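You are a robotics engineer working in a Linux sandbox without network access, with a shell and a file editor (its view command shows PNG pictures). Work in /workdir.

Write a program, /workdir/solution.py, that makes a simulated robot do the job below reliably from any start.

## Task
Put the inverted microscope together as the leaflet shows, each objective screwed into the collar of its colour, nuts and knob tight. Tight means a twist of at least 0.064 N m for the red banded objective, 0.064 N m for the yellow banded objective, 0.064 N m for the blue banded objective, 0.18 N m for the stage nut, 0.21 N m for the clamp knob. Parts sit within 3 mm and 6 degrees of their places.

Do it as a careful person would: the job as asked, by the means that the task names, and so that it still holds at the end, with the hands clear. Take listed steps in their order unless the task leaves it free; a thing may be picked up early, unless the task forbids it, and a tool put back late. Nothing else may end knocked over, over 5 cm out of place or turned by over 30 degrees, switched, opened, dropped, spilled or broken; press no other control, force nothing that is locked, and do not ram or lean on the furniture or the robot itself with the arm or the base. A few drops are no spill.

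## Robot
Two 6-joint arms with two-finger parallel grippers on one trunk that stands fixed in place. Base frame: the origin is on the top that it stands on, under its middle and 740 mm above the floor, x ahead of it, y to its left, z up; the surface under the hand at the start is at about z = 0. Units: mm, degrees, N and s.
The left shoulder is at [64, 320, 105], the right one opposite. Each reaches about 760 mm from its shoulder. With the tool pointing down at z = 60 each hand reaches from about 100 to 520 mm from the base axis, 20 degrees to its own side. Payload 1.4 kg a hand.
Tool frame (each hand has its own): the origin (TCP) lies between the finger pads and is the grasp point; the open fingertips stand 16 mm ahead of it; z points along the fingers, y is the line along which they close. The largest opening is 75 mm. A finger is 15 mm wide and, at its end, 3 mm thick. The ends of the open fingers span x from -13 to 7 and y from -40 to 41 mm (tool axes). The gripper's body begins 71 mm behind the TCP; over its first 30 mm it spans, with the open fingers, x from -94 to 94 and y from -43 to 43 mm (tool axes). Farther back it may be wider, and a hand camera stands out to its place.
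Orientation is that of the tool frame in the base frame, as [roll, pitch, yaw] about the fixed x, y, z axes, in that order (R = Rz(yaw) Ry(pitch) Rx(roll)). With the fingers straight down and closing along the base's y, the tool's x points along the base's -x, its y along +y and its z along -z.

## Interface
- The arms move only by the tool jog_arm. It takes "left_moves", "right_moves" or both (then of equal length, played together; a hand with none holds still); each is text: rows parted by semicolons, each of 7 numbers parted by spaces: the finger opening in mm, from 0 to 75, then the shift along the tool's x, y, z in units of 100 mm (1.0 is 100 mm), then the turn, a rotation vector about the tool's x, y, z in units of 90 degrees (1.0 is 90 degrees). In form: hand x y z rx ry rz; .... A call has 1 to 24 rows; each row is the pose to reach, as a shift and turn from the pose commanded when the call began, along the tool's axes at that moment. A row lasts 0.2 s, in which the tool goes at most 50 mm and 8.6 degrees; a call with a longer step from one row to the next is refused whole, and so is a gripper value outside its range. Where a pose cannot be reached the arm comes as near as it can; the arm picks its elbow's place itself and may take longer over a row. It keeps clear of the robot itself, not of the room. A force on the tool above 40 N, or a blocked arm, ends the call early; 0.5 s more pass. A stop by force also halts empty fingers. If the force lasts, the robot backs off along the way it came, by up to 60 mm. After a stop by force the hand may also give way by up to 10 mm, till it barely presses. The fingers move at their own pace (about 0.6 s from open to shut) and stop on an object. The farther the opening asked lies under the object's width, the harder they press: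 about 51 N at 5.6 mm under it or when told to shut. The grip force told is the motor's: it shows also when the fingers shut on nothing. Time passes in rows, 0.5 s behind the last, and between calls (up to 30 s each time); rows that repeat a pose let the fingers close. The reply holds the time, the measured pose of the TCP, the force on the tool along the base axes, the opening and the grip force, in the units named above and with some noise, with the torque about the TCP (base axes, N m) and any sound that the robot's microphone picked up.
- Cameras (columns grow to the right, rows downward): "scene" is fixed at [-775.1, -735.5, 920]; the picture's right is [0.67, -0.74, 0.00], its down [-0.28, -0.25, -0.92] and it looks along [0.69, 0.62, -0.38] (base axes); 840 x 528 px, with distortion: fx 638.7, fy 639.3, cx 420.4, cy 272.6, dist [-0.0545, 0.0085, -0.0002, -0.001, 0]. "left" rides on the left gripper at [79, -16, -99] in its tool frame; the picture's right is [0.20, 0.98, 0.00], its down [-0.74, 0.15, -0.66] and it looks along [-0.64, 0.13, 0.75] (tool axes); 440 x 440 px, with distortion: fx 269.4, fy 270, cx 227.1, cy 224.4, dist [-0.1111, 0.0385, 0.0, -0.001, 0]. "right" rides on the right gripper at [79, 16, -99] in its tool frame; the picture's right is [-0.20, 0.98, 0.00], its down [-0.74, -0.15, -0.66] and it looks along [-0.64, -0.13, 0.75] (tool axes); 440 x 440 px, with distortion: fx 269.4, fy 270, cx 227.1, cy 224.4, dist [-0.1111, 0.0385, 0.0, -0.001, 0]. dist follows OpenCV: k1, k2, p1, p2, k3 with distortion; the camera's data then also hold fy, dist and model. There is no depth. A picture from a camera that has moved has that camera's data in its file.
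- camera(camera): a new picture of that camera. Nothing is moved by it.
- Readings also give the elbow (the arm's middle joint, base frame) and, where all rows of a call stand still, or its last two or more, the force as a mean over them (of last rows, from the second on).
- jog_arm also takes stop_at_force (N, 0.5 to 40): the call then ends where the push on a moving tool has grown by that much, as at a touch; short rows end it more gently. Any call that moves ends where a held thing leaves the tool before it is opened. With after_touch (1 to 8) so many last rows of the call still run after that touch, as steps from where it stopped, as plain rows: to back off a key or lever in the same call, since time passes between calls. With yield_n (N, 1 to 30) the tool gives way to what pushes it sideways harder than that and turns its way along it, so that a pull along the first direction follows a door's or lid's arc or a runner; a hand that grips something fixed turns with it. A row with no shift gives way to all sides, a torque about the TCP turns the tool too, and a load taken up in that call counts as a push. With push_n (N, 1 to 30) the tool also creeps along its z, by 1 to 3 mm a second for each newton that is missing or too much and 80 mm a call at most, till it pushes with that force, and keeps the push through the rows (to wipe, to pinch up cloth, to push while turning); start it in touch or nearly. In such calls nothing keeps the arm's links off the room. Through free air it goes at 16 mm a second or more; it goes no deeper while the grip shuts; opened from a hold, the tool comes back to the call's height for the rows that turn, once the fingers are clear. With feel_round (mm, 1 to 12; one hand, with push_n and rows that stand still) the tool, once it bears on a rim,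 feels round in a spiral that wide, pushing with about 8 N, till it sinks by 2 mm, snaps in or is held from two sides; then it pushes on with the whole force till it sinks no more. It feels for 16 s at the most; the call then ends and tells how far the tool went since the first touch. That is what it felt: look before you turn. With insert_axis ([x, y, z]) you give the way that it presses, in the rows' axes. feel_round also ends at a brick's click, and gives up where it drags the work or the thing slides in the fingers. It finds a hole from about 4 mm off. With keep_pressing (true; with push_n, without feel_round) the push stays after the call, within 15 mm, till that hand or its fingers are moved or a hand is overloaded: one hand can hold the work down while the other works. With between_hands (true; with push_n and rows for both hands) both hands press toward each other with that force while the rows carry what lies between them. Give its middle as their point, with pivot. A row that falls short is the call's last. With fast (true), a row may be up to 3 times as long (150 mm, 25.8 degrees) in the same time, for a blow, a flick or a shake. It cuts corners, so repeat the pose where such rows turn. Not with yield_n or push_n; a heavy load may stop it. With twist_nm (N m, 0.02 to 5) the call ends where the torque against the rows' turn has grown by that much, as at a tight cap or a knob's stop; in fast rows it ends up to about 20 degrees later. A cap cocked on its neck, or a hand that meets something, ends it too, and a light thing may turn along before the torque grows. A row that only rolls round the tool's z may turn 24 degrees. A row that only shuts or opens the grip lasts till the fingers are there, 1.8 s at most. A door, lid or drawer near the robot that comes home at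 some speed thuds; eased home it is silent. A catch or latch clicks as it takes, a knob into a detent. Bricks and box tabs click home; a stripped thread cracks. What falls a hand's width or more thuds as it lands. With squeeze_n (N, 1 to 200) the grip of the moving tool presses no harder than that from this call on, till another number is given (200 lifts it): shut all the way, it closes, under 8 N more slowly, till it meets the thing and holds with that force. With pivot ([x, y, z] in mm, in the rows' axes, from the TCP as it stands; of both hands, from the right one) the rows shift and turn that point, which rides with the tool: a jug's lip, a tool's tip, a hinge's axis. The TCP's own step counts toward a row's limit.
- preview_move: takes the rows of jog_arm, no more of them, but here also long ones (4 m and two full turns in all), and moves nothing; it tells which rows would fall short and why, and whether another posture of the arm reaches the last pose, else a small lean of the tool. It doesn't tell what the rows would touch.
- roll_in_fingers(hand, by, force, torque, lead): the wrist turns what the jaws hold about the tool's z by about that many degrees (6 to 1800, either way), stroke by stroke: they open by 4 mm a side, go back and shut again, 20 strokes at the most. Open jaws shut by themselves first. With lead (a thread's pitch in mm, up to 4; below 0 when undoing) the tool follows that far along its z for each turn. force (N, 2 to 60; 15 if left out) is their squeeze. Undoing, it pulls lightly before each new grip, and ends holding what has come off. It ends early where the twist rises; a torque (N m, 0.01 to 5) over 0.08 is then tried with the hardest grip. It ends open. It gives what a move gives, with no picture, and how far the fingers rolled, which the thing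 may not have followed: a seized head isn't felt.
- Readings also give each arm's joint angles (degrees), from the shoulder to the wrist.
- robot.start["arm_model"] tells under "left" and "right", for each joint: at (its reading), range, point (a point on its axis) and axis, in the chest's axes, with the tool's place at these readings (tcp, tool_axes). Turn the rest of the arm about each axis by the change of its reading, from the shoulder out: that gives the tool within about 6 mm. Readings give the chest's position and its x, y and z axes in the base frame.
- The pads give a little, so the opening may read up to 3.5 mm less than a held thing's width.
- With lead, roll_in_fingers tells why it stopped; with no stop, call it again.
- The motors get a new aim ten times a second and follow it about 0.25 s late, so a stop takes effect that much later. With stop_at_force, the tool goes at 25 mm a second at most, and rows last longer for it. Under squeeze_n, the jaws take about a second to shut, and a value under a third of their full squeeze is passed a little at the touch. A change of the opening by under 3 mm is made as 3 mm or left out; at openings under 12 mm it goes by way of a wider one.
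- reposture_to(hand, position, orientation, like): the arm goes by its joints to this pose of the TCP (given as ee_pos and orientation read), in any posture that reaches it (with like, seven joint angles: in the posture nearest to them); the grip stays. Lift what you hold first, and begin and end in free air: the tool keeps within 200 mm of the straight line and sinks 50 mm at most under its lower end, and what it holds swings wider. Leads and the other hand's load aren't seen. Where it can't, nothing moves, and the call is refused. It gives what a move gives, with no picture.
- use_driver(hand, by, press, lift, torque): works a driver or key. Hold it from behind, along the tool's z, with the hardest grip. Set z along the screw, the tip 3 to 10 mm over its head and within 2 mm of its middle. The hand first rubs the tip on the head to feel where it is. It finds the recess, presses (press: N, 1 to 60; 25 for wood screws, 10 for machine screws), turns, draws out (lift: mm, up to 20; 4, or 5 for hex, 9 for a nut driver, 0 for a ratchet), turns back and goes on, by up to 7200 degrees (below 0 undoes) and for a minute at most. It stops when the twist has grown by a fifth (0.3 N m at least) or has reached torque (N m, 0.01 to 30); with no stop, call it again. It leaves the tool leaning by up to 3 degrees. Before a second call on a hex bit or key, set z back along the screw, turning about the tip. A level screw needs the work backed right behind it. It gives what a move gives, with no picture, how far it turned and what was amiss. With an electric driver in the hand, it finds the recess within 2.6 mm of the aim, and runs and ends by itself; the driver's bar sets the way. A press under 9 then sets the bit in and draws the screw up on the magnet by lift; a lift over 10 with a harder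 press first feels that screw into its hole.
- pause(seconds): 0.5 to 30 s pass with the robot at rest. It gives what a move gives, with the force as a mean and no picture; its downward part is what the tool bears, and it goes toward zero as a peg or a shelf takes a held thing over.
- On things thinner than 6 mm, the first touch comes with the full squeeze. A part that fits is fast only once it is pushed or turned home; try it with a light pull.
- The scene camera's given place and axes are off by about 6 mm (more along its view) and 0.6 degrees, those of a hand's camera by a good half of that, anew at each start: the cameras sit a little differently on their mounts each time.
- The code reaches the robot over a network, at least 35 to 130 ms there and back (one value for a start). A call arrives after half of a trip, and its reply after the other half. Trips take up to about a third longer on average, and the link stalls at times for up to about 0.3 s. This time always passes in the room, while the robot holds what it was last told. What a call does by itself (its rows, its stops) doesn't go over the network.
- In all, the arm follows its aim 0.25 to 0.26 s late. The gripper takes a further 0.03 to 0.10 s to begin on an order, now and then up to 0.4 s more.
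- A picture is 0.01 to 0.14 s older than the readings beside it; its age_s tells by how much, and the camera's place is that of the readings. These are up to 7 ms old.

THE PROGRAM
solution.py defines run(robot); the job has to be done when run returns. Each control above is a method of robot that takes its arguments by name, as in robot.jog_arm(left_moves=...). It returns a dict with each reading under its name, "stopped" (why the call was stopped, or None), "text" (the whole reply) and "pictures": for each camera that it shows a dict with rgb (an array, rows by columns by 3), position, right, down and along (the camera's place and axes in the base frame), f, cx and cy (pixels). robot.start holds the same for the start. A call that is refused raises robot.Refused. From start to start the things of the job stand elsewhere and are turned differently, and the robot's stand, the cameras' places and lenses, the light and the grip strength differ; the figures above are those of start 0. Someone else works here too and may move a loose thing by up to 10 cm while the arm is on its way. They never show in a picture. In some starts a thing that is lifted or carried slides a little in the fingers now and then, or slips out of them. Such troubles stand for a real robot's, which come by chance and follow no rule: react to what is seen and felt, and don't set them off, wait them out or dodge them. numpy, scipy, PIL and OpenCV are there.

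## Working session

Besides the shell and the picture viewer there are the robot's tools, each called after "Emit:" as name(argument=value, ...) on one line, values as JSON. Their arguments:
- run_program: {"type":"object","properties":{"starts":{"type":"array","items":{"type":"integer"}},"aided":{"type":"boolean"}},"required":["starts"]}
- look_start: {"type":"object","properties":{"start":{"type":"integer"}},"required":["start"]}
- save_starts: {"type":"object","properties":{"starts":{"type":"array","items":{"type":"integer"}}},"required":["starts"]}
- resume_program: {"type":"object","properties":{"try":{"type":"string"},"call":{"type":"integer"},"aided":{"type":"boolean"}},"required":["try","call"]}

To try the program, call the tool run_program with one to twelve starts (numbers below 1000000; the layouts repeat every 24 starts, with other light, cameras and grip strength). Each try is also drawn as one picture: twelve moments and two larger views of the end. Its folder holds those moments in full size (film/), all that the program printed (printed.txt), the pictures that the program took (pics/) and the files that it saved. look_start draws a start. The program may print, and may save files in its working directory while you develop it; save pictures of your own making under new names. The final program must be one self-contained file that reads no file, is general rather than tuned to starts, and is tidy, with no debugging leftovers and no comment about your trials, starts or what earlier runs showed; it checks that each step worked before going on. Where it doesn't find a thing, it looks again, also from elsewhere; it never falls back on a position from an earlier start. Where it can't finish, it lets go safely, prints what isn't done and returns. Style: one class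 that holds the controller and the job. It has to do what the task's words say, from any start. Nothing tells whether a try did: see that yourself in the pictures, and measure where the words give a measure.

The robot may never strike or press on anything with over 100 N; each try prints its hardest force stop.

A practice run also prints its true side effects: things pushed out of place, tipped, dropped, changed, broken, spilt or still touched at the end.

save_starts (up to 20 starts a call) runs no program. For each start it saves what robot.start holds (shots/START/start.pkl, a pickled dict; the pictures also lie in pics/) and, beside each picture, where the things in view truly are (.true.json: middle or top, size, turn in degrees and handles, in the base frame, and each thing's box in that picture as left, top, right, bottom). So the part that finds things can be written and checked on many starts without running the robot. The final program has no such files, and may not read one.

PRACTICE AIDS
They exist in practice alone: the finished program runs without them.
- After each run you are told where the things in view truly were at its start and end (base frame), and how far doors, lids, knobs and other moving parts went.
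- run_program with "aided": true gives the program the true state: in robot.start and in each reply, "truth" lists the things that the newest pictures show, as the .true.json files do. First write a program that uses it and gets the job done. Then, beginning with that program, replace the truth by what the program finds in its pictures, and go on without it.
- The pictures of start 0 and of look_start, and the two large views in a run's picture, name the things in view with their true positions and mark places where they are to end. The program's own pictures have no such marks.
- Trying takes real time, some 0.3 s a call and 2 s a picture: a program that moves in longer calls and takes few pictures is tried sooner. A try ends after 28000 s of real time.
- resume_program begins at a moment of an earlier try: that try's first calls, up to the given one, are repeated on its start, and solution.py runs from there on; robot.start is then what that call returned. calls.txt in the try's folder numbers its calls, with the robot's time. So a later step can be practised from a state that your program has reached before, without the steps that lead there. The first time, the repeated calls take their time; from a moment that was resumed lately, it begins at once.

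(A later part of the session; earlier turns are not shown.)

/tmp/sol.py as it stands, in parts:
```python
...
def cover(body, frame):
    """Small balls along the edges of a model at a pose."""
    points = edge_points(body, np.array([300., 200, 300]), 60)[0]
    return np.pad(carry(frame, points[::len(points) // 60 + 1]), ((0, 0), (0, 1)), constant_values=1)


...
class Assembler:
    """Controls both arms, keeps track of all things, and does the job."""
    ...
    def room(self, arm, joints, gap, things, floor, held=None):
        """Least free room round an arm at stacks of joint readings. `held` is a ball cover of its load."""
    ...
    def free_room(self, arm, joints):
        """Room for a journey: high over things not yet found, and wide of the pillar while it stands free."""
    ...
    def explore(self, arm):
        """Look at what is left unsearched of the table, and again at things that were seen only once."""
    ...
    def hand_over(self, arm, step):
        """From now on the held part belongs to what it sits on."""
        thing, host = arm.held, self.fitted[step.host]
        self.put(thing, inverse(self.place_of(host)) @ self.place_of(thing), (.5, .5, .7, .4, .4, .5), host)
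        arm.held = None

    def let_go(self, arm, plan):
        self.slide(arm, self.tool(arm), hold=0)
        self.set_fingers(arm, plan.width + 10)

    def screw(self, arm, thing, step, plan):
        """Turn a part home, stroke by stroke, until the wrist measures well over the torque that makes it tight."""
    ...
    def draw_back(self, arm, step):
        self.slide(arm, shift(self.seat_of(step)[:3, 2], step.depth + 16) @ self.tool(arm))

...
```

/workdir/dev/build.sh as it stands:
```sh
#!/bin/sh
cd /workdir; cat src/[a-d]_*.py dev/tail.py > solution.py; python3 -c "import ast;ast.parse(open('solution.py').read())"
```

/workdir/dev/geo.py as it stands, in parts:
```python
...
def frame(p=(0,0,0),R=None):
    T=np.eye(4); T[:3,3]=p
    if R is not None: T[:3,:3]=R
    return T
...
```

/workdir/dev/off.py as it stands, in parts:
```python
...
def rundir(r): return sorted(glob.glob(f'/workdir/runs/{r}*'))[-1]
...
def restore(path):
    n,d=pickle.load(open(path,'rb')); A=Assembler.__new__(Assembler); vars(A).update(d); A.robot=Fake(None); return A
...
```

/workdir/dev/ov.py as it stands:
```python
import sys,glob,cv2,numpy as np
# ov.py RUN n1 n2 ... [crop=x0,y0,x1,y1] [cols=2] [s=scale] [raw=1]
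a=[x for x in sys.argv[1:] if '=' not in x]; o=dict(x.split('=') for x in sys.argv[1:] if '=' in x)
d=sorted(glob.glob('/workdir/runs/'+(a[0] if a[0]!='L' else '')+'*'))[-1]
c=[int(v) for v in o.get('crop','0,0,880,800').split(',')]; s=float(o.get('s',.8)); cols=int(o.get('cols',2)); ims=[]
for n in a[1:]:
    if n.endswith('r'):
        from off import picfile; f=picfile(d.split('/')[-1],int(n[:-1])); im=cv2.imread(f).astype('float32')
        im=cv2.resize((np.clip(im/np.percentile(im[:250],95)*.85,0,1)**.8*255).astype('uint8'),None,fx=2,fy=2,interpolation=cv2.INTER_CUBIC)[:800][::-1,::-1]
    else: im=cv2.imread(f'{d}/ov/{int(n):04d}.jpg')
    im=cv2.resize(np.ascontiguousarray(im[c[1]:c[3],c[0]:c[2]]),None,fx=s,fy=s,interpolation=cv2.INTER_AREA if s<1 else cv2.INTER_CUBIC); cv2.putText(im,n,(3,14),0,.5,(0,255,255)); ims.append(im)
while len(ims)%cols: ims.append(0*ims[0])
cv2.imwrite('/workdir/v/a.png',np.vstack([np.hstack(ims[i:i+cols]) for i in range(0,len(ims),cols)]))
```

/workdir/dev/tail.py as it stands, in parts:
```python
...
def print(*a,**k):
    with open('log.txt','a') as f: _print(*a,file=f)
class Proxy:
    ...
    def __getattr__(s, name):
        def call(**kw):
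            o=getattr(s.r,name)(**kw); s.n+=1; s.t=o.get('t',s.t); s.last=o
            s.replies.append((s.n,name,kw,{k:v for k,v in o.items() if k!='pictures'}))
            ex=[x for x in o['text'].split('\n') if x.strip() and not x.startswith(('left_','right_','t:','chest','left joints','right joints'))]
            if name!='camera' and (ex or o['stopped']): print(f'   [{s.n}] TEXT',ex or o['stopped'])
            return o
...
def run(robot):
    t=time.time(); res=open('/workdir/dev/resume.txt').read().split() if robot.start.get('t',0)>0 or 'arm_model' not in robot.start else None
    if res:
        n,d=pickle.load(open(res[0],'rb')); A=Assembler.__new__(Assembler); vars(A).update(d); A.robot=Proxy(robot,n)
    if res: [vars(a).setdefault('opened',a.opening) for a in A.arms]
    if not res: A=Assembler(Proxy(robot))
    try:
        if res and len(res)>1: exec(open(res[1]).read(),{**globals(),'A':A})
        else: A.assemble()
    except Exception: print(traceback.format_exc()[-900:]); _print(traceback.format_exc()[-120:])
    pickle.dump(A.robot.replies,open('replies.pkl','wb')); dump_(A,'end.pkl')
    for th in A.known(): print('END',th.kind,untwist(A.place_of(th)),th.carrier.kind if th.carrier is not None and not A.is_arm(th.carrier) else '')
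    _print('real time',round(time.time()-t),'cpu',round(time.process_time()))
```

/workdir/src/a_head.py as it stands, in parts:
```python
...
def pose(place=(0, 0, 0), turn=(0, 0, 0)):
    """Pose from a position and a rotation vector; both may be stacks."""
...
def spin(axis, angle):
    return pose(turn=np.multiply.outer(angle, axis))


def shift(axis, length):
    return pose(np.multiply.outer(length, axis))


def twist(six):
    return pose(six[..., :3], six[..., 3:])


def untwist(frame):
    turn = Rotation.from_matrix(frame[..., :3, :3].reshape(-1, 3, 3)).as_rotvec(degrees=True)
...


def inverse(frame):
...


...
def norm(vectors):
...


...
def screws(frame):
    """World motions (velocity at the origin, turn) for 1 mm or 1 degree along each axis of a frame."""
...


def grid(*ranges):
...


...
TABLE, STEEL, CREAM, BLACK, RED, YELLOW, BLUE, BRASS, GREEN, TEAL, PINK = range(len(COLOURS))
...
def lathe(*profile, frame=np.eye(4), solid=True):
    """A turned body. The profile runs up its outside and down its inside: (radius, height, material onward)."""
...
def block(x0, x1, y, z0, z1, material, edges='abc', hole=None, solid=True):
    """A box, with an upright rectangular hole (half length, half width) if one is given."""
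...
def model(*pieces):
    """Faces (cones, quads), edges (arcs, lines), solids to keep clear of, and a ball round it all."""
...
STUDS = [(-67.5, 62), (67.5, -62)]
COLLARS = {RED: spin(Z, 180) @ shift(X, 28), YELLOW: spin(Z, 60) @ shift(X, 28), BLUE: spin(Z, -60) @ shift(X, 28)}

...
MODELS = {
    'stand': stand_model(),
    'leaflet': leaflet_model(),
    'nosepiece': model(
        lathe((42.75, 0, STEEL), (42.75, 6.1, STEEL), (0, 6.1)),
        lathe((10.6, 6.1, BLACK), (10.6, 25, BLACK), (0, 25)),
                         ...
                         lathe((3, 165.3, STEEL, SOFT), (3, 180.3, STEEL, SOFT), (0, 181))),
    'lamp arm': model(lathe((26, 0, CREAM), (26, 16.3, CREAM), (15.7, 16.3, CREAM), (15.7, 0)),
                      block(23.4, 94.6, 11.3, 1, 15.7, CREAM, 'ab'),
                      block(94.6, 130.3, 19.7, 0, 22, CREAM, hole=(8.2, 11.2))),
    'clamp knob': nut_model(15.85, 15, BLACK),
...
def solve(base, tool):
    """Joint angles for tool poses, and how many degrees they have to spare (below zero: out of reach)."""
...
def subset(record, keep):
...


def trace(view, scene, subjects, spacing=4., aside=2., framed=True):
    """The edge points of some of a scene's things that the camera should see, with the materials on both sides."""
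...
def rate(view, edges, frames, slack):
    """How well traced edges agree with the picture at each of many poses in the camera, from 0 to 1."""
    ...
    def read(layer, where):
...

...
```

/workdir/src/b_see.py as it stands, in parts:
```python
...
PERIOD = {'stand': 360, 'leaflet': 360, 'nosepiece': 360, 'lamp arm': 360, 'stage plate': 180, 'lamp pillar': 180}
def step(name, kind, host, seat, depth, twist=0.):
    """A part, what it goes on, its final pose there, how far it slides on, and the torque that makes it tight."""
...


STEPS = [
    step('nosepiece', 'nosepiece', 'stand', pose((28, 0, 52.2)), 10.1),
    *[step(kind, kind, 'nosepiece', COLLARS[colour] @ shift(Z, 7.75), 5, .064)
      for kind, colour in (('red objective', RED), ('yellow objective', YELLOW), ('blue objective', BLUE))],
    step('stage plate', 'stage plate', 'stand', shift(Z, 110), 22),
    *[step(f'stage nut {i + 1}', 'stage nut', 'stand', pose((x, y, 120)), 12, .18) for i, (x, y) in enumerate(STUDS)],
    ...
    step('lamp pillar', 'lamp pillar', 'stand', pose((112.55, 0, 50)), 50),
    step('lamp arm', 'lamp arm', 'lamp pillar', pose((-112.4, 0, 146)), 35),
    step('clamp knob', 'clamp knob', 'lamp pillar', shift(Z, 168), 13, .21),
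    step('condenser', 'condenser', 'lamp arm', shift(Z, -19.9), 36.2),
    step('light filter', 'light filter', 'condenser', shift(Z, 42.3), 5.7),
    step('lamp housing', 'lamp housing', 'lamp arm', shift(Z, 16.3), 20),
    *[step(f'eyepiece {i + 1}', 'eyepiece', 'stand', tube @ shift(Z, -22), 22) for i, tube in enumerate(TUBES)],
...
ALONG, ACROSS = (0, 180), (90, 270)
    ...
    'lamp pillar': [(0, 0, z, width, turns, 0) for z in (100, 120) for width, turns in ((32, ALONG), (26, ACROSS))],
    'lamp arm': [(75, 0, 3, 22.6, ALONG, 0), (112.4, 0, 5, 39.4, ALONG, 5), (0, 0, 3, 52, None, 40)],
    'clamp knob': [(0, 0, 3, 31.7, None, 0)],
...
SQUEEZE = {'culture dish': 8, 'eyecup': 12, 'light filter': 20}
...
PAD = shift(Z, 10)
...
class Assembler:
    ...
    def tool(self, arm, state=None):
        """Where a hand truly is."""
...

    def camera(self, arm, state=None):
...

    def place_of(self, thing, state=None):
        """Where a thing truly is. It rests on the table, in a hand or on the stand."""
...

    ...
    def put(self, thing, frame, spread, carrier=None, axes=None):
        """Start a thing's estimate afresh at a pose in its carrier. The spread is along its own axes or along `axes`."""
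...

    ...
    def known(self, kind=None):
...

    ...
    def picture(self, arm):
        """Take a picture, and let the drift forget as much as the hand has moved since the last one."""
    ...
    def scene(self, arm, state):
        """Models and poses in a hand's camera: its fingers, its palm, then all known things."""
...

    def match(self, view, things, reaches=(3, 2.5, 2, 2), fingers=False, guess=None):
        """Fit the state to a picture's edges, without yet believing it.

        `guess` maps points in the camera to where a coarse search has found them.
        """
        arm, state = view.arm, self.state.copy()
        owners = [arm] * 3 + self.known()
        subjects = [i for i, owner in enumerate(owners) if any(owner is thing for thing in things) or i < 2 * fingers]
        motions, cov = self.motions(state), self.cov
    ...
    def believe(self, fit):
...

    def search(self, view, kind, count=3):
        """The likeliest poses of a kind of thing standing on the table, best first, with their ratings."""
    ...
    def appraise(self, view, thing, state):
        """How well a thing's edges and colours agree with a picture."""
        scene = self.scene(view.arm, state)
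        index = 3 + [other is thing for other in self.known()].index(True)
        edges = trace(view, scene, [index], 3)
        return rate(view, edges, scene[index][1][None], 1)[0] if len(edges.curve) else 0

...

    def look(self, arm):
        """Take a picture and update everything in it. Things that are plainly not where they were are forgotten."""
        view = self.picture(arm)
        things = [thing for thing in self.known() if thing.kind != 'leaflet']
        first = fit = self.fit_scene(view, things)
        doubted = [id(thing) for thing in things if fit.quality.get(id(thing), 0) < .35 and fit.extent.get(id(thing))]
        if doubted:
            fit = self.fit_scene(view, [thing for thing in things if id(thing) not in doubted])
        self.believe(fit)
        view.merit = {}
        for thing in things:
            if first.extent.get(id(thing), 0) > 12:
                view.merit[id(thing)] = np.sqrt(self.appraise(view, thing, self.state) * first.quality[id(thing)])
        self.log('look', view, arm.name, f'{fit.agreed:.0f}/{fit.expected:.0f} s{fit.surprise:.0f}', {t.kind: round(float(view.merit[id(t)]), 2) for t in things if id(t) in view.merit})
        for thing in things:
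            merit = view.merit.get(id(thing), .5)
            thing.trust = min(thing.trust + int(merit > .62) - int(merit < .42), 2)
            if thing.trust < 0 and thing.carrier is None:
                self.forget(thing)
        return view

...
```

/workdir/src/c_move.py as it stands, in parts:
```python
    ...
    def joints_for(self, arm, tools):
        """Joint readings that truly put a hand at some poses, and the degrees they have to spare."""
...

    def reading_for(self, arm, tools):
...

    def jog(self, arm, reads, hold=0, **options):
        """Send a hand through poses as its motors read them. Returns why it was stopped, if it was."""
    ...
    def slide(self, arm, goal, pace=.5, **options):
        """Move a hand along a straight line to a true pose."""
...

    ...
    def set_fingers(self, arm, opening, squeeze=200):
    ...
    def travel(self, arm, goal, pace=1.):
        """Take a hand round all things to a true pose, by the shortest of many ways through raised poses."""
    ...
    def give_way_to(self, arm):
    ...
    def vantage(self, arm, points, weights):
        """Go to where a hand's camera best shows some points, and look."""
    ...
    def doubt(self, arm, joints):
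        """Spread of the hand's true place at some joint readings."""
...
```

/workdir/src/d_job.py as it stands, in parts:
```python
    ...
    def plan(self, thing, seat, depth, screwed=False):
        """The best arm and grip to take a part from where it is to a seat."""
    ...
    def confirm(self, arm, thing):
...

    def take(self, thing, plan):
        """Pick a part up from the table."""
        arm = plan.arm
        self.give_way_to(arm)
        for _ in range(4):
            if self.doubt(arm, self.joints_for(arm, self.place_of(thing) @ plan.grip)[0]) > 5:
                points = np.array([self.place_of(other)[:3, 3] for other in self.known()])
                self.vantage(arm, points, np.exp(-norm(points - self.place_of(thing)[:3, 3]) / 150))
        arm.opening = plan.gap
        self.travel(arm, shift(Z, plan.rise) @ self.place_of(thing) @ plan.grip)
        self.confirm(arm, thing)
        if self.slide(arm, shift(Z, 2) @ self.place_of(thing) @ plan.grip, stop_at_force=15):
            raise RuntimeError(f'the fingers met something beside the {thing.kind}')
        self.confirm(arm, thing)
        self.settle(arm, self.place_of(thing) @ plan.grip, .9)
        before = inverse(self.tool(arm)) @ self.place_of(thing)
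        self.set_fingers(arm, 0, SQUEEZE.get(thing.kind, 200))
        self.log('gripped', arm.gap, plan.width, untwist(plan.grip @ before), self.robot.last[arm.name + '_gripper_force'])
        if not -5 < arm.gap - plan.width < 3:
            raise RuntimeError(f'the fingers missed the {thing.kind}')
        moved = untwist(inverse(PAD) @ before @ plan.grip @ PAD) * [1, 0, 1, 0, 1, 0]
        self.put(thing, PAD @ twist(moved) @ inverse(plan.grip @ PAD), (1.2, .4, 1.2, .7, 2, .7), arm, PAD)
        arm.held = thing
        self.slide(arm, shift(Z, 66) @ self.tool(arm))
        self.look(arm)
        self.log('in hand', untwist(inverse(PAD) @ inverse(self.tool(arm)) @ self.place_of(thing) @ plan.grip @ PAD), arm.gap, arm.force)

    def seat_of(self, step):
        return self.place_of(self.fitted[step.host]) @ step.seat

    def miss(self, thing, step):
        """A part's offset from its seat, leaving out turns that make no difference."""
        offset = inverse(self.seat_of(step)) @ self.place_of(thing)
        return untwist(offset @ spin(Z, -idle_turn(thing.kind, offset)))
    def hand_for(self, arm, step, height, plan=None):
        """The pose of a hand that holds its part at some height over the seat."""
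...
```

```bash
cd /workdir; python3 - <<'EOF'
import re
def sub(path, old, new, count=1):
    s=open(path).read(); assert s.count(old)>=1, old; open(path,'w').write(s.replace(old,new) if count==0 else s.replace(old,new,count))
open('dev/ed.py','w').write('''def sub(path, old, new):
    path='/workdir/src/'+{'a':'a_head.py','b':'b_see.py','c':'c_move.py','d':'d_job.py'}[path]
    s=open(path).read(); assert s.count(old)==1, (s.count(old), old); open(path,'w').write(s.replace(old,new))
def redef(path, name, new):
    """replace a method (or top-level def) by name"""
    import re
    path='/workdir/src/'+{'a':'a_head.py','b':'b_see.py','c':'c_move.py','d':'d_job.py'}[path]
    s=open(path).read(); m=re.search(r'^( *)def '+name+r'\\(.*?(?=\\n\\n+ {0,4}(?:def |@|# ---|class |[A-Z_]+ = )|\\Z)',s,re.S|re.M); assert m,name
    if new: s=s[:m.start()]+new.strip('\\n')+s[m.end():]
    else: s=s[:m.start()]+s[m.end():].lstrip('\\n')
    open(path,'w').write(s.rstrip('\\n')+'\\n')
''')
EOF
cd dev; python3 - <<'EOF'
from ed import *
sub('a',"""    'lamp arm': model(lathe((26, 0, CREAM), (26, 16.3, CREAM), (15.7, 16.3, CREAM), (15.7, 0)),
                      block(23.4, 94.6, 11.3, 1, 15.7, CREAM, 'ab'),
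                      block(94.6, 130.3, 19.7, 0, 22, CREAM, hole=(8.2, 11.2))),""",
"""    'lamp arm': model(lathe((26, 0, CREAM), (26, 16.3, CREAM), (15.7, 16.3, CREAM), (15.7, 0), frame=LAMP_RING),
                      block(-89, -17.85, 11.3, 1, 15.7, CREAM, 'ab'),
                      block(-17.85, 17.85, 19.7, 0, 22, CREAM, hole=(8.2, 11.2))),""")
sub('a',"COLLARS = {","LAMP_RING = shift(X, -112.5)\nCOLLARS = {")
sub('b',"pose((-112.4, 0, 146)), 35)","shift(Z, 146), 35)")
sub('b',"'lamp arm', shift(Z, -19.9), 36.2)","'lamp arm', LAMP_RING @ shift(Z, -19.9), 36.2)")
sub('b',"'lamp arm', shift(Z, 16.3), 20)","'lamp arm', LAMP_RING @ shift(Z, 16.3), 12)")
sub('b',"[(75, 0, 3, 22.6, ALONG, 0), (112.4, 0, 5, 39.4, ALONG, 5), (0, 0, 3, 52, None, 40)]","[(-40, 0, 3, 22.6, ALONG, 0), (0, 0, 5, 39.4, ALONG, 5)]")
sub('b',"""        view = self.picture(arm)
        things = [thing for thing in self.known() if thing.kind != 'leaflet']
""","""        view = self.picture(arm)
        if arm.held:
            self.track_load(view)
        things = [thing for thing in self.known() if thing.kind != 'leaflet']
""")
sub('b',"""    def look(self, arm):""","""    def loosen(self, thing, spread, axes):
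        \"\"\"Allow for a thing having moved along some axes, which are given in its carrier.\"\"\"
        root = np.linalg.solve(screws(thing.frame), screws(axes)) * spread
        self.cov[np.ix_(thing.slots, thing.slots)] += root @ root.T

    def track_load(self, view):
        \"\"\"Follow a held part as it slides or turns between the pads.\"\"\"
        arm, thing = view.arm, view.arm.held
        pads = inverse(self.camera(arm)) @ self.tool(arm) @ PAD
        edges = trace(view, self.scene(arm, self.state), [self.index_of(thing)], 4, 3)
        edges = subset(edges, slice(None, None, len(edges.curve) // 120 + 1))
        edges.local, span = edges.point, np.arange(-9, 10)
        along, down, turn = grid(span, span, span[2:-2]).T
        slips = pose(np.c_[along, 0 * along, down], np.outer(turn, Y) * min(3, 70 / MODELS[thing.kind].radius))
        moves = pads @ slips @ inverse(pads)
        rating = rate(view, edges, moves, 2) / (1 + norm(np.c_[along, down, 2 * turn]) / 60)
        self.loosen(thing, (.2, .1, .2, .2, .3, .1), PAD)
        if rating.max() > 1.1 * rating[len(rating) // 2]:
            self.log('slip', untwist(slips[rating.argmax()]), rating.max(), rating[len(rating) // 2])
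            if thing.trust:
                self.loosen(thing, (2, .2, 3, .5, 4, .5), PAD)
            self.believe(self.match(view, [thing], guess=moves[rating.argmax()]))

    def look(self, arm):""")
sub('b',"""        index = 3 + [other is thing for other in self.known()].index(True)
""","""        index = self.index_of(thing)
""")
sub('b',"""    def match(self, view,""","""    def index_of(self, thing):
        return 3 + [other is thing for other in self.known()].index(True)

    def match(self, view,""")
redef('c','settle','')
redef('d','take','''
    def take(self, thing, plan):
        """Pick a part up from the table."""
        arm = plan.arm
        self.give_way_to(arm)
        for _ in range(4):
            if self.doubt(arm, self.joints_for(arm, self.place_of(thing) @ plan.grip)[0]) > 5:
                points = np.array([self.place_of(other)[:3, 3] for other in self.known()])
                self.vantage(arm, points, np.exp(-norm(points - self.place_of(thing)[:3, 3]) / 150))
        arm.opening = plan.gap
        self.travel(arm, shift(Z, plan.rise) @ self.place_of(thing) @ plan.grip)
        self.confirm(arm, thing)
        for height in (2, 0, 0):
            arm.aim = arm.read
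            if self.slide(arm, shift(Z, height) @ self.place_of(thing) @ plan.grip, stop_at_force=15):
                raise RuntimeError(f'the fingers met something beside the {thing.kind}')
            if height:
                self.confirm(arm, thing)
            elif norm((inverse(self.tool(arm)) @ self.place_of(thing) @ plan.grip @ PAD)[:3, 3] - PAD[:3, 3]) < 1.8:
                break
        self.set_fingers(arm, 0, SQUEEZE.get(thing.kind, 200))
        offset = untwist(inverse(self.tool(arm) @ PAD) @ self.place_of(thing) @ plan.grip @ PAD)
        self.log('gripped', arm.gap, plan.width, offset, self.robot.last[arm.name + '_gripper_force'])
        if not -5 < arm.gap - plan.width < 3:
            raise RuntimeError(f'the fingers missed the {thing.kind}')
        in_hand = PAD @ twist(offset * [1, 0, 1, 0, 1, 0]) @ inverse(plan.grip @ PAD)
        self.put(thing, in_hand, (2, .3, .6, .7, 1.5, .7), arm, PAD @ spin(Y, plan.pitch))
        arm.held, thing.trust = thing, 0
        self.slide(arm, shift(Z, 66) @ self.tool(arm))
        self.look(arm)
        thing.trust = 2
        self.log('in hand', untwist(inverse(PAD) @ inverse(self.tool(arm)) @ self.place_of(thing) @ plan.grip @ PAD), arm.gap, arm.force)
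''')
redef('d','line_up','''
    def line_up(self, arm, step):
        """Bring a held part right over its seat, and look at both."""
        self.slide(arm, self.hand_for(arm, step, step.depth + 3), stop_at_force=12)
        self.look(arm)
        arm.aim = arm.read
        self.log('lined', self.miss(arm.held, step))

    def wiggle(self, arm, step, top, bottom, radius):
        """Lower a held part between two heights over its seat while it circles round the seat's axis."""
        seat, share = self.seat_of(step), np.linspace(0, 1, 19)[:, None]
        width = radius * np.minimum(1, 6 * (1 - share))
        circle = width * spin(Z, 1080 * share[:, 0])[:, :3, 0] + (top + share * (bottom - top)) * Z
        rock = width * np.sin(32 * share) * Z * .4 * (step.kind in PERIOD)
        self.jog(arm, self.reading_for(arm, seat @ pose(circle, rock) @ inverse(seat) @ self.hand_for(arm, step, 0)), 1)
        self.log('wiggled', self.miss(arm.held, step), arm.force)
''')
redef('d','bring','''
    def bring(self, step, plan):
        arm = plan.arm
        self.travel(arm, self.hand_for(arm, step, step.depth + 16, plan))
        self.look(arm)
        arm.aim = arm.read
''')
EOF
cd ..; cat > dev/s1.py <<'EOF'
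arm=A.arms[0]; step=STEPS[2]; arm.held.trust=0
A.slide(arm,shift(Z,5)@A.tool(arm)); A.look(arm); arm.held.trust=2
seat0=step.seat.copy()
for off,how in [((0,0),'p'),((0,0),'w'),((1.5,0),'w'),((0,1.5),'w'),((-1.5,0),'w'),((0,-1.5),'w'),((2.5,0),'w'),((0,-2.5),'w'),((1.5,0),'p'),((0,1.5),'p'),((-1.5,0),'p'),((0,-1.5),'p'),((2.5,0),'f'),((0,-2.5),'f'),((0,2.5),'f')]:
    step.seat=seat0@pose((*off,0)); print('=====',off,how)
    A.slide(arm, A.hand_for(arm, step, step.depth + 3)); 
    if off==(0,0): A.look(arm)
    arm.aim=arm.read
    if how=='w': A.wiggle(arm,step,step.depth+1,step.depth-4,1.5)
    else:
        A.slide(arm, A.hand_for(arm, step, step.depth + 2),hold=0)
        A.slide(arm, A.hand_for(arm, step, step.depth -4),stop_at_force=9)
        if how=='f':
            step.seat=seat0; print('before',A.miss(arm.held,step))
            axis=inverse(A.tool(arm))[:3,:3]@-A.seat_of(step)[:3,2]
            A.jog(arm,[arm.aim],1,push_n=6,feel_round=4,insert_axis=axis.tolist())
    step.seat=seat0; A.log('result',A.miss(arm.held,step),arm.force)
    A.slide(arm,shift(Z,6)@A.tool(arm)); arm.aim=arm.read
EOF
dev/build.sh
```

```text
(no output)
```

Emit:
resume_program(try="013_start0", call=179)

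```text
start 0: the program ran to its end; ended at 507 s after 60 calls; force stops 0; side effects: im lens yellow is still touched; picture: runs/015_start0/film.png
truly, at the start (base frame, mm): microscope stand middle [330.0, 290.0, 66.0], turned -82.0 degrees; nosepiece middle [195.0, 531.0, 13.0], turned -90.0 degrees; stage plate middle [195.0, 22.0, 5.0], turned -100.0 degrees; dish ring middle [379.0, 525.0, 9.0], turned -89.0 degrees; culture dish middle [370.0, -114.0, 7.0], turned -116.0 degrees; lamp pillar middle [320.0, -25.0, 91.0], turned -54.0 degrees; lamp arm middle [468.0, -80.0, 11.0], turned -101.0 degrees; condenser middle [492.0, 531.0, 24.0], turned -72.0 degrees; light filter middle [197.0, -142.0, 7.0], turned -65.0 degrees; lamp housing middle [477.0, 617.0, 25.0], turned -86.0 degrees; eyepiece middle [267.0, 634.0, 27.0], turned -112.0 degrees; eyecup middle [380.0, 619.0, 10.0], turned -108.0 degrees; eyepiece middle [536.0, 681.0, 27.0], turned -124.0 degrees; eyecup middle [424.0, 692.0, 10.0], turned -65.0 degrees; red banded objective middle [107.0, 511.0, 17.0], turned -103.0 degrees; yellow banded objective middle [216.0, 670.0, 20.0], turned -78.0 degrees
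truly, at the end (base frame, mm): microscope stand middle [330.0, 290.0, 66.0], turned -82.0 degrees; nosepiece middle [336.0, 253.0, 66.0], turned -82.0 degrees; stage plate middle [195.0, 22.0, 5.0], turned -100.0 degrees; lamp pillar middle [320.0, -25.0, 91.0], turned -54.0 degrees; lamp arm middle [468.0, -80.0, 11.0], turned -101.0 degrees; condenser middle [492.0, 531.0, 24.0], turned -72.0 degrees; light filter middle [197.0, -142.0, 7.0], turned -65.0 degrees; lamp housing middle [477.0, 617.0, 25.0], turned -86.0 degrees; eyepiece middle [218.0, 601.0, 27.0], turned -115.0 degrees; eyepiece middle [536.0, 681.0, 27.0], turned -124.0 degrees; red banded objective middle [332.0, 281.0, 78.0], turned -94.0 degrees; yellow banded objective middle [362.0, 243.0, 82.0], turned -139.0 degrees; stage nut middle [357.0, 46.0, 7.0], turned -80.0 degrees; clamp knob middle [315.0, 695.0, 8.0], turned -70.0 degrees; leaflet middle [588.0, 271.0, 133.0], turned -91.0 degrees; tube cap middle [272.0, -679.0, 227.0], turned -22.0 degrees
real time 154 cpu 2
```

```bash
cd /workdir; W=150 dev/L | grep -v wiggled
```

```text
[181 361s] slip [1. 0. 0. 0. -2.53 0.] 0.58 0.44
[181 361s] look left 509/733 s10 {'stand': 0.84, 'nosepiece': 0.46, 'red objective': 0.66, 'yellow objective': 0.46, 'condenser': 0.81}
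===== (0, 0) p
[183 363s] look left 526/750 s9 {'stand': 0.82, 'nosepiece': 0.45, 'red objective': 0.7, 'yellow objective': 0.5, 'condenser': 0.84}
 [185] TEXT ["stopped in row 3 (left hand): the force on the tool changed by as much as was asked; the commanded pose now lies on the row's line, as f
[185 366s] result [-0.11 0.28 8.82 0.29 -0.25 0.] [-3.3 -0.3 0.2]
===== (0, 0) w
[188 369s] look left 540/748 s6 {'stand': 0.83, 'nosepiece': 0.51, 'red objective': 0.67, 'yellow objective': 0.49, 'condenser': 0.83}
[189 374s] result [-0.79 -0.07 6.87 0.13 -0.06 0.] [-1.7 0.5 19.5]
===== (1.5, 0) w
[192 382s] result [0.94 0.7 6.69 0.57 -0.27 0.] [-2. 1.5 18.6]
===== (0, 1.5) w
[195 389s] result [1.16 0.91 6.97 -0.41 -0.47 0.] [-2.7 0. 14.8]
===== (-1.5, 0) w
[198 397s] result [-0.75 0.45 7.09 0.44 -1.03 -0.] [-2.9 0.2 15.]
===== (0, -1.5) w
[201 404s] result [0.64 0.55 6.6 0.63 -0.58 -0.] [-0.9 0. 17.8]
===== (2.5, 0) w
[204 412s] result [2.18 -0.27 7.19 0.01 -0.24 0.] [-2.1 0.4 12.]
===== (0, -2.5) w
[207 420s] result [0.36 -2.37 4.81 0.28 -0.55 -0.] [-2.3 0.5 8.4]
===== (1.5, 0) p
 [211] TEXT ["stopped in row 3 (left hand): the force on the tool changed by as much as was asked; the commanded pose now lies on the row's line, as f
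[211 424s] result [0.17 -0.81 5.78 -0.23 0.19 0.] [-0.3 -0.6 1.6]
===== (0, 1.5) p
 [215] TEXT ["stopped in row 3 (left hand): the force on the tool changed by as much as was asked; the commanded pose now lies on the row's line, as f
[215 429s] result [-0.35 -0.42 5.97 -0.44 -0.04 0.] [-0.9 0. 0.4]
===== (-1.5, 0) p
 [219] TEXT ["stopped in row 4 (left hand): the force on the tool changed by as much as was asked; the commanded pose now lies on the row's line, as f
[219 434s] result [-0.28 -0.95 5.98 -0.11 -0.43 0.] [-0.6 0.6 2.]
===== (0, -1.5) p
 [223] TEXT ["stopped in row 3 (left hand): the force on the tool changed by as much as was asked; the commanded pose now lies on the row's line, as f
[223 439s] result [-0.1 -2.05 5.99 -0.18 -0.12 -0.] [-2.6 2.1 -0.6]
===== (2.5, 0) f
 [227] TEXT ["stopped in row 3 (left hand): the force on the tool changed by as much as was asked; the commanded pose now lies on the row's line, as f
before [0.07 -2.01 5.88 -0.2 0.32 -0.]
 [228] TEXT ['the left tool went since the first touch: [-0.5, -0.3, 0.0]']
[228 461s] result [-0.78 -1.01 5.28 0.15 0.28 0.] [2.4 0.2 10.2]
===== (0, -2.5) f
 [232] TEXT ["stopped in row 3 (left hand): the force on the tool changed by as much as was asked; the commanded pose now lies on the row's line, as f
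before [-0.45 -2.23 5.79 0.1 -0.43 0.]
 [233] TEXT ['the left tool went since the first touch: [-0.4, -0.3, -0.1]']
[233 483s] result [-0.81 -2.07 5.01 0.76 -0.63 0.] [1.5 0.4 8.6]
===== (0, 2.5) f
 [237] TEXT ["stopped in row 3 (left hand): the force on the tool changed by as much as was asked; the commanded pose now lies on the row's line, as f
before [-0.77 -0.66 5.96 -0.79 -0.01 0.]
 [238] TEXT ['the left tool went since the first touch: [-0.2, -0.3, 0.0]']
[238 506s] result [-0.64 -0.89 5.37 -0.64 -0.26 0.] [-3.1 -1. 4.5]
```

```bash
cd /workdir/dev; python3 - <<'EOF'
from ed import *
redef('d','wiggle','')
redef('d','press_home','''
    def insert(self, arm, step):
        """Lower a held part into its seat. Where it bears on a rim, lift it and try a little to the side."""
        for attempt in range(14):
            self.line_up(arm, step)
            aside = spin(Z, 137.5 * attempt)[:3, 0] * np.sqrt(max(attempt - 1, 0)) * .8
            goal = shift(self.seat_of(step)[:3, :3] @ aside, 1) @ self.hand_for(arm, step, step.depth + 2)
            self.slide(arm, goal, hold=0)
            self.slide(arm, shift(self.seat_of(step)[:3, 2], -6.5) @ goal, .06, hold=1)
            self.log('pecked', aside, self.miss(arm.held, step), arm.force)
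            if self.miss(arm.held, step)[2] < step.depth - 1.8:
                break
        else:
            raise RuntimeError(f'the {step.name} does not find its seat')
        if step.depth > 6:
            self.slide(arm, self.hand_for(arm, step, -3), stop_at_force=12)
            self.log('pressed', self.miss(arm.held, step), arm.force)
        self.look(arm)
        self.log('seen', self.miss(arm.held, step))
''')
redef('d','fit','''
    def fit(self, step):
        while not [thing for thing in self.known(step.kind) if thing.carrier is None]:
            self.explore(self.arms[0])
        thing = min((thing for thing in self.known(step.kind) if thing.carrier is None), key=lambda thing: -thing.trust)
        self.plan_ = plan = self.plan(thing, self.seat_of(step), step.depth, step.twist > 0)
        arm = plan.arm
        self.take(thing, plan)
        self.bring(step, plan)
        self.log('CK', step.name, 'brought')
        self.insert(arm, step)
        self.log('CK', step.name, 'inserted')
        if self.miss(thing, step)[2] > (step.depth - 1 if step.twist else 2.5):
            raise RuntimeError('stop')
        self.hand_over(arm, step)
        if step.twist:
            self.screw(arm, thing, step, plan)
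            self.cov[thing.slots[2], thing.slots[2]] += 4
        self.let_go(arm, plan)
        self.draw_back(arm, step)
        self.look(arm)
        self.fitted[step.name] = thing
        self.log('CK', step.name, 'done', self.miss(thing, step))
''')
EOF
cd ..; python3 - <<'EOF'
s=open('dev/tail.py').read()
s=s.replace("    if not res: A=Assembler(Proxy(robot))","""    if res and int(res[0].split('/')[-3][:3])<16:
        for th in A.known('lamp arm'): th.frame=th.frame@twist(A.state[th.slots])@shift(X,112.4); A.state[th.slots]=0
    if not res: A=Assembler(Proxy(robot))""")
s=s.replace("print(f'   [{s.n}] TEXT',ex or o['stopped'])","print(f'   [{s.n}] TEXT',[x[:110] for x in ex] or o['stopped'])")
open('dev/tail.py','w').write(s)
EOF
echo "/workdir/runs/013_start0/ck/150.pkl" > dev/resume.txt; dev/build.sh
```

```text
(no output)
```

Emit:
resume_program(try="013_start0", call=150)

```text
start 0: the program ran to its end; ended at 564 s after 99 calls; force stops 0; side effects: im stage is still touched; picture: runs/016_start0/film.png
truly, at the start (base frame, mm): microscope stand middle [330.0, 290.0, 66.0], turned -82.0 degrees; nosepiece middle [195.0, 531.0, 13.0], turned -90.0 degrees; stage plate middle [195.0, 22.0, 5.0], turned -100.0 degrees; dish ring middle [379.0, 525.0, 9.0], turned -89.0 degrees; culture dish middle [370.0, -114.0, 7.0], turned -116.0 degrees; lamp pillar middle [320.0, -25.0, 91.0], turned -54.0 degrees; lamp arm middle [468.0, -80.0, 11.0], turned -101.0 degrees; condenser middle [492.0, 531.0, 24.0], turned -72.0 degrees; light filter middle [197.0, -142.0, 7.0], turned -65.0 degrees; lamp housing middle [477.0, 617.0, 25.0], turned -86.0 degrees; eyepiece middle [267.0, 634.0, 27.0], turned -112.0 degrees; eyecup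 middle [380.0, 619.0, 10.0], turned -108.0 degrees; eyepiece middle [536.0, 681.0, 27.0], turned -124.0 degrees; eyecup middle [424.0, 692.0, 10.0], turned -65.0 degrees; red banded objective middle [107.0, 511.0, 17.0], turned -103.0 degrees; yellow banded objective middle [216.0, 670.0, 20.0], turned -78.0 degrees
truly, at the end (base frame, mm): microscope stand middle [330.0, 290.0, 66.0], turned -82.0 degrees; nosepiece middle [335.0, 253.0, 65.0], turned -84.0 degrees; stage plate middle [195.0, 26.0, 66.0], turned -100.0 degrees; culture dish middle [370.0, -114.0, 7.0], turned -116.0 degrees; lamp pillar middle [320.0, -25.0, 91.0], turned -54.0 degrees; lamp arm middle [468.0, -80.0, 11.0], turned -101.0 degrees; condenser middle [492.0, 531.0, 24.0], turned -72.0 degrees; light filter middle [197.0, -142.0, 7.0], turned -65.0 degrees; lamp housing middle [477.0, 617.0, 25.0], turned -86.0 degrees; eyepiece middle [218.0, 601.0, 27.0], turned -115.0 degrees; eyepiece middle [536.0, 681.0, 27.0], turned -124.0 degrees; red banded objective middle [332.0, 281.0, 77.0], turned -97.0 degrees; yellow banded objective middle [361.0, 242.0, 80.0], turned -146.0 degrees; blue banded objective middle [312.0, 237.0, 83.0], turned -67.0 degrees; stage nut middle [357.0, 46.0, 7.0], turned -80.0 degrees; stage nut middle [445.0, 33.0, 7.0], turned -74.0 degrees
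80, in travel
    raise RuntimeError('there is no free way for the arm')
RuntimeError: there is no free way for the arm

real time 234 cpu 17
```

```bash
cd /workdir; W=170 dev/L | grep -v -e travel -e ' back' -e tighten | head -120
```

```text
[150 319s] plan yellow objective left cost 26.53 pitch 14 width 22.5 stroke 120 [[67. 27. 89. 50. 2. -7.] [-10. 5. 105. 58. 3. -16.]]
[153 325s] look left 99/125 s2 {'yellow objective': 0.68, 'clamp knob': 0.63, 'eyecup': 0.75}
[155 329s] look left 113/139 s2 {'yellow objective': 0.73, 'clamp knob': 0.65}
[158 333s] gripped 21.1 22.5 [1.89 0.08 0.94 0.05 0.38 0.12] 51.0
[160 336s] look left 115/141 s10 {'yellow objective': 0.76, 'clamp knob': 0.57, 'eyecup': 0.76}
[160 336s] in hand [2.68 0.01 -0.01 0.44 0.39 -0.1] 21.1 [-0.1 0.2 -1.7]
[164 345s] look left 559/767 s17 {'stand': 0.84, 'nosepiece': 0.46, 'red objective': 0.69, 'yellow objective': 0.67, 'condenser': 0.82}
[164 345s] CK yellow objective brought
[166 347s] look left 525/730 s4 {'stand': 0.84, 'nosepiece': 0.45, 'red objective': 0.71, 'yellow objective': 0.69, 'condenser': 0.83}
[166 347s] lined [0.35 -0.82 10.32 0.1 -0.05 0.]
[168 351s] pecked [0. 0. 0.] [0.65 -1.09 2.23 0.13 -0.09 0.] [1.5 0.7 10.2]
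[169 351s] look left 549/728 s14 {'stand': 0.83, 'nosepiece': 0.55, 'red objective': 0.62, 'yellow objective': 0.61, 'condenser': 0.82}
[169 351s] seen [0.29 -1.01 2.84 0.06 0.15 0.]
[169 351s] CK yellow objective inserted
[170 357s] stroke 0 106.98 2.84 [2.33 -0.54 3.2] [-1.8 0.2 4.6] [-0.11 0.18 0.07] 21.4
[172 365s] stroke 1 107.52 2.62 [2.5 -1.85 0.76] [-2.5 -0.4 0.1] [-0.07 -0.04 0.] 21.1
[174 368s] look left 524/732 s5 {'stand': 0.83, 'nosepiece': 0.44, 'red objective': 0.69, 'yellow objective': 0.64, 'condenser': 0.86}
[174 368s] seen [0. -1.22 2.66 -0.1 -0.22 -0.]
[175 373s] stroke 2 107.03 2.66 [2.66 -1.78 -0.4] [0.4 0. -0.3] [-0.07 -0.02 0.05] 21.4
[177 381s] stroke 3 107.36 2.43 [2.53 -1.72 0.17] [-2.9 -0.3 -0.4] [-0.08 -0.05 0.02] 21.4
[179 389s] stroke 4 107.11 2.21 [2.3 -2.17 -0.21] [-2. -0.5 1.5] [-0.06 0.07 0.06] 21.4
[181 392s] look left 517/733 s15 {'stand': 0.83, 'nosepiece': 0.46, 'red objective': 0.7, 'yellow objective': 0.63, 'condenser': 0.84}
[181 392s] seen [-0.01 -1.15 2.13 -0.13 -0.21 -0.]
[182 397s] stroke 5 107.2 2.13 [1.4 -1.18 -0.23] [-3.6 0.4 -0.4] [-0.08 -0.13 0.05] 21.4
[184 405s] stroke 6 107.19 1.91 [1.65 -1.4 -0.3] [-3.1 0.4 0.] [-0.07 -0.04 -0.01] 21.4
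[186 413s] stroke 7 107.28 1.69 [1.26 -1.52 -0.23] [-5. 0.1 -0.6] [0.01 -0.07 0.07] 21.1
[188 416s] look left 443/723 s24 {'stand': 0.79, 'nosepiece': 0.45, 'red objective': 0.64, 'yellow objective': 0.47, 'condenser': 0.85}
[188 416s] seen [0.04 -1.19 1.61 -0.17 -0.23 -0.]
[189 421s] stroke 8 107.26 1.61 [2.86 -2.39 -0.45] [1.3 -1.3 2.4] [-0.09 0.1 0.06] 21.4
 [191] TEXT ['stopped in row 15 (left hand): the torque grew by the amount asked; the commanded pose is now the measured one']
[191 429s] stroke 9 99.72 1.39 [2.77 -2.07 -0.1] [0.4 -0.1 0.5] [-0.09 0.06 -0.04] 21.4
[200 440s] look left 580/755 s17 {'stand': 0.88, 'nosepiece': 0.54, 'red objective': 0.52, 'yellow objective': 0.61, 'stage plate': 0.79, 'culture dish': 0.71, 'lamp pill
[200 440s] CK yellow objective done [0.12 -1.08 0.35 -0.3 -0.06 -0.]
[200 440s] plan blue objective left cost 20.94 pitch 14 width 22.5 stroke 180 [[50. 17. 104. 47. -1. 5.] [-14. -2. 111. 70. 13. -80.]]
[203 449s] look left 343/392 s2 {'blue objective': 0.75, 'dish ring': 0.74, 'clamp knob': 0.59, 'condenser': 0.8, 'lamp housing': 0.84, 'eyecup': 0.82}
[205 453s] look left 292/319 s4 {'blue objective': 0.74, 'dish ring': 0.76, 'condenser': 0.87, 'lamp housing': 0.83, 'eyecup': 0.81}
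[207 456s] gripped 21.1 22.5 [-0.5 -0.28 -0.35 0.24 -0.13 0.29] 51.5
[209 458s] look left 375/431 s12 {'blue objective': 0.72, 'dish ring': 0.76, 'clamp knob': 0.66, 'condenser': 0.81, 'lamp housing': 0.81, 'eyepiece': 0.67, 'eyecup': 0.8}
[209 458s] in hand [0.3 0.08 -0.93 0.28 -0.03 -0.07] 21.1 [-0.9 0.3 -1.8]
[213 466s] look left 568/671 s13 {'stand': 0.86, 'nosepiece': 0.6, 'yellow objective': 0.68, 'blue objective': 0.71}
[213 466s] CK blue objective brought
[215 468s] look left 540/647 s6 {'stand': 0.88, 'nosepiece': 0.55, 'red objective': 0.68, 'yellow objective': 0.69, 'blue objective': 0.68}
[215 468s] lined [0.02 -0.26 7.48 -0.11 0.14 -0.]
[217 472s] pecked [0. 0. 0.] [0.21 0.42 2.77 0.08 -0.15 -0.] [-1.1 -2. 9.7]
[218 472s] look left 541/654 s20 {'stand': 0.87, 'nosepiece': 0.64, 'red objective': 0.54, 'yellow objective': 0.56, 'blue objective': 0.71}
[218 472s] seen [0.03 0.38 3.31 0.03 -0.03 0.]
[218 472s] CK blue objective inserted
[219 480s] stroke 0 167.72 3.31 [-1.3 0.01 3.17] [-2.3 0.3 2.1] [-0.02 -0.01 0.05] 21.4
[221 490s] stroke 1 167.56 2.96 [-0.51 1.3 2.24] [-2.3 0.5 -0.6] [-0.06 0. 0.03] 21.4
[223 494s] look left 541/679 s8 {'stand': 0.86, 'nosepiece': 0.59, 'red objective': 0.59, 'yellow objective': 0.46, 'blue objective': 0.72}
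[223 494s] seen [0.17 0.45 2.92 -0.35 -0.14 -0.]
[224 501s] stroke 2 167.61 2.92 [-0.59 0.21 1.12] [-3.2 0.1 0.6] [-0.04 0.04 0.04] 21.4
[226 511s] stroke 3 167.48 2.57 [-0.98 0.83 1.93] [-2.1 0.7 2.6] [-0.06 -0.05 0.05] 21.4
[228 521s] stroke 4 167.85 2.22 [-0.75 1.1 1.65] [-2.7 0.6 0.8] [-0.07 -0.01 0.03] 21.4
[230 525s] look left 575/688 s8 {'stand': 0.86, 'nosepiece': 0.61, 'red objective': 0.59, 'yellow objective': 0.54, 'blue objective': 0.74}
[230 525s] seen [0.11 0.36 1.86 -0.35 -0.1 -0.]
[231 531s] stroke 5 167.41 1.86 [-0.4 0.78 1.13] [-1.4 0.1 0.4] [-0.02 0. 0.05] 21.4
 [233] TEXT ['stopped in row 12 (left hand): the torque grew by the amount asked; the commanded pose is now the measured one']
[233 539s] stroke 6 71.08 1.51 [-0.13 1.25 0.74] [-0.7 1. 0.1] [-0.07 0.07 -0.03] 21.4
[240 548s] look left 625/763 s47 {'stand': 0.84, 'nosepiece': 0.58, 'red objective': 0.68, 'yellow objective': 0.68, 'blue objective': 0.67, 'stage nut': 0.37, 'lamp arm'
[240 548s] CK blue objective done [-0.45 -0.16 0.08 -0.01 -0.49 -0.]
[240 548s] plan stage plate left cost 20.57 pitch 14 width 59.5 stroke 0 [[-57. 3. 125. 43. 8. -44.] [7. -4. 106. 65. -1. 1.]]
[243 554s] look left 323/379 s4 {'stand': 0.7, 'nosepiece': 0.48, 'stage plate': 0.79, 'stage nut': 0.59, 'culture dish': 0.62, 'lamp pillar': 0.74, 'lamp arm': 0.86}
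[245 558s] look left 202/274 s5 {'stage plate': 0.61, 'stage nut': 0.51, 'lamp arm': 0.82}
[247 562s] gripped 55.7 59.5 [1.27 -0.61 -0.5 0.24 0.09 -0.04] 51.1
[249 564s] slip [-1. 0. 3. 0. -0.64 0.] 0.5 0.3
[249 564s] look left 291/375 s13 {'stand': 0.66, 'nosepiece': 0.58, 'yellow objective': 0.6, 'stage plate': 0.61, 'stage nut': 0.57, 'lamp arm': 0.8}
[249 564s] in hand [0.04 -0.5 1.54 0.65 -0.72 0.26] 55.7 [-0.6 0.4 -5.7]
Traceback (most recent call last):
 File "solution.py", line 1444, in run
 else: A.assemble()
 ~~~~~~~~~~^^
 File "solution.py", line 1392, in assemble
 self.fit(step)
 ~~~~~~~~^^^^^^
 File "solution.py", line 1369, in fit
 self.bring(step, plan)
 ~~~~~~~~~~^^^^^^^^^^^^
 File "solution.py", line 1292, in bring
 raise RuntimeError('there is no free way for the arm')
RuntimeError: there is no free way for the arm
```

```bash
cd /workdir; W=170 dev/L | grep -e tighten ; python3 dev/ov.py L 245 249 s=.62; cat > dev/t3.py <<'EOF'
from off import *
A=restore(rundir('016')+'/end.pkl'); arm=A.arms[0]; step=STEPS[4]; plan=A.plan_
goal=A.hand_for(arm,step,step.depth+16,plan); end,sp=A.joints_for(arm,goal); q=solve(arm.base,arm.read)[0]
print(q,end,sp,A.free_room(arm,np.array([q,end])))
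held=cover(MODELS[arm.held.kind],inverse(A.tool(arm))@A.place_of(arm.held))
for th in A.known():
    if th is not arm.held: 
        r=A.room(arm,np.array([q,end]),arm.gap,[th],-99,held)
        if r.min()<60: print(th.kind,r,untwist(A.place_of(th))[:3])
print(A.room(arm,np.array([q,end]),arm.gap,[],-99,held),A.room(arm,np.array([q,end]),arm.gap,[],40,held))
EOF
python3 dev/t3.py
```

```text
[192 430s] tighten 101.16 [-0.07 -0.11 0.16]
[193 432s] tighten 102.94 [-0.02 -0.07 0.14]
[194 433s] tighten 104.75 [-0.1 -0.08 0.15]
[195 435s] tighten 106.92 [-0.06 -0.08 0.16]
[196 436s] tighten 107.67 [-0.03 0.04 0.38]
[234 541s] tighten 72.68 [-0.06 0.02 0.01]
[235 542s] tighten 73.98 [-0.02 0.07 0.13]
[236 544s] tighten 75.87 [-0.1 0.04 0.18]
[-56.49  -1.   113.97  59.87   9.24 -43.75] [ 6.68 -2.39 96.09 74.32 -0.31  0.23] 11.680327477064807 [ 5.91 17.64]
stand [41.92 17.64] [331.25 274.33   0.35]
red objective [73.96 54.61] [332.16 274.64  60.59]
yellow objective [73.96 50.18] [359.39 234.1   60.71]
blue objective [73.96 45.83] [311.68 230.71  59.7 ]
lamp pillar [35.91 82.  ] [310.97 -31.98  -0.15]
[73.96 82.  ] [17.44 82.  ]
```

View /workdir/v/a.png

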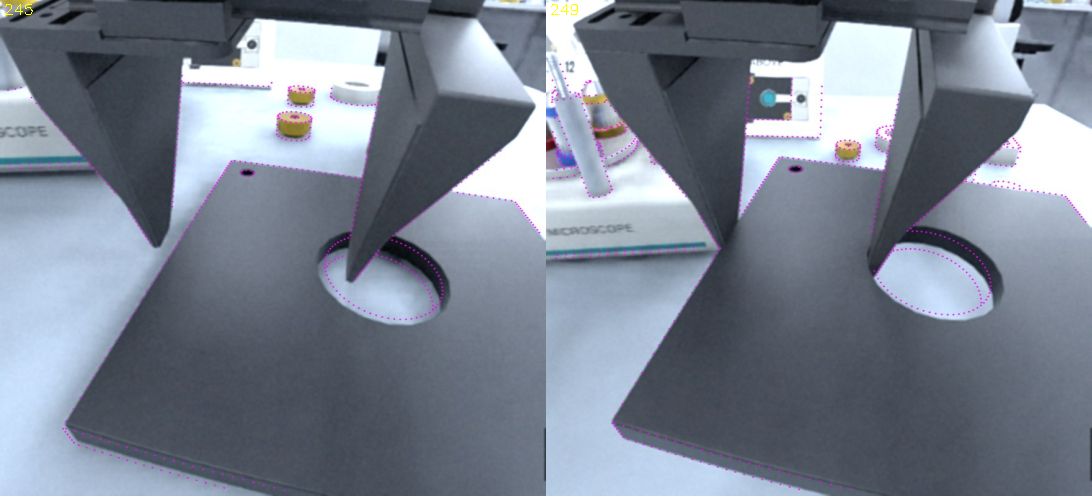

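```bash
cd /workdir; cat >> dev/t3.py <<'EOF'
# straight up from both ends
for name,T in (('start',A.tool(arm)),('end',goal)):
    for h in (0,20,40,60,80,100,120):
        j,s=A.joints_for(arm,shift(Z,h)@T); print(name,h,round(float(s)),A.free_room(arm,j[None]).round(),(shift(Z,h)@T)[2,3].round(),end=' | ')
    print()
for up in (60,90,120):
    a=A.joints_for(arm,shift(Z,up)@A.tool(arm))[0]; b=A.joints_for(arm,shift(Z,up-60)@goal)[0]
    print(up,A.free_room(arm,np.linspace(a,b,14)).round())
EOF
python3 dev/t3.py | tail -5; python3 dev/ov.py L 243r 245r 249r crop=430,280,800,600 s=1 cols=3
```

```text
start 0 26 [6.] 82.0 | start 20 22 [6.] 102.0 | start 40 17 [6.] 122.0 | start 60 12 [6.] 142.0 | start 80 8 [6.] 162.0 | start 100 3 [10.] 182.0 | start 120 -1 [16.] 202.0 | 
end 0 12 [18.] 168.0 | end 20 7 [36.] 188.0 | end 40 2 [52.] 208.0 | end 60 -3 [52.] 228.0 | end 80 -8 [52.] 248.0 | end 100 -13 [52.] 268.0 | end 120 -20 [40.] 288.0 | 
60 [  6. -11. -25. -35. -21.  -2.  10.  19.  26.  20.  28.  24.  16.  18.]
90 [  7. -10. -20. -30. -15.   2.  22.  39.  44.  42.  48.  47.  44.  46.]
120 [ 16.   0.  -9. -20.  -2.  13.  32.  52.  52.  52.  52.  52.  52.  52.]
```

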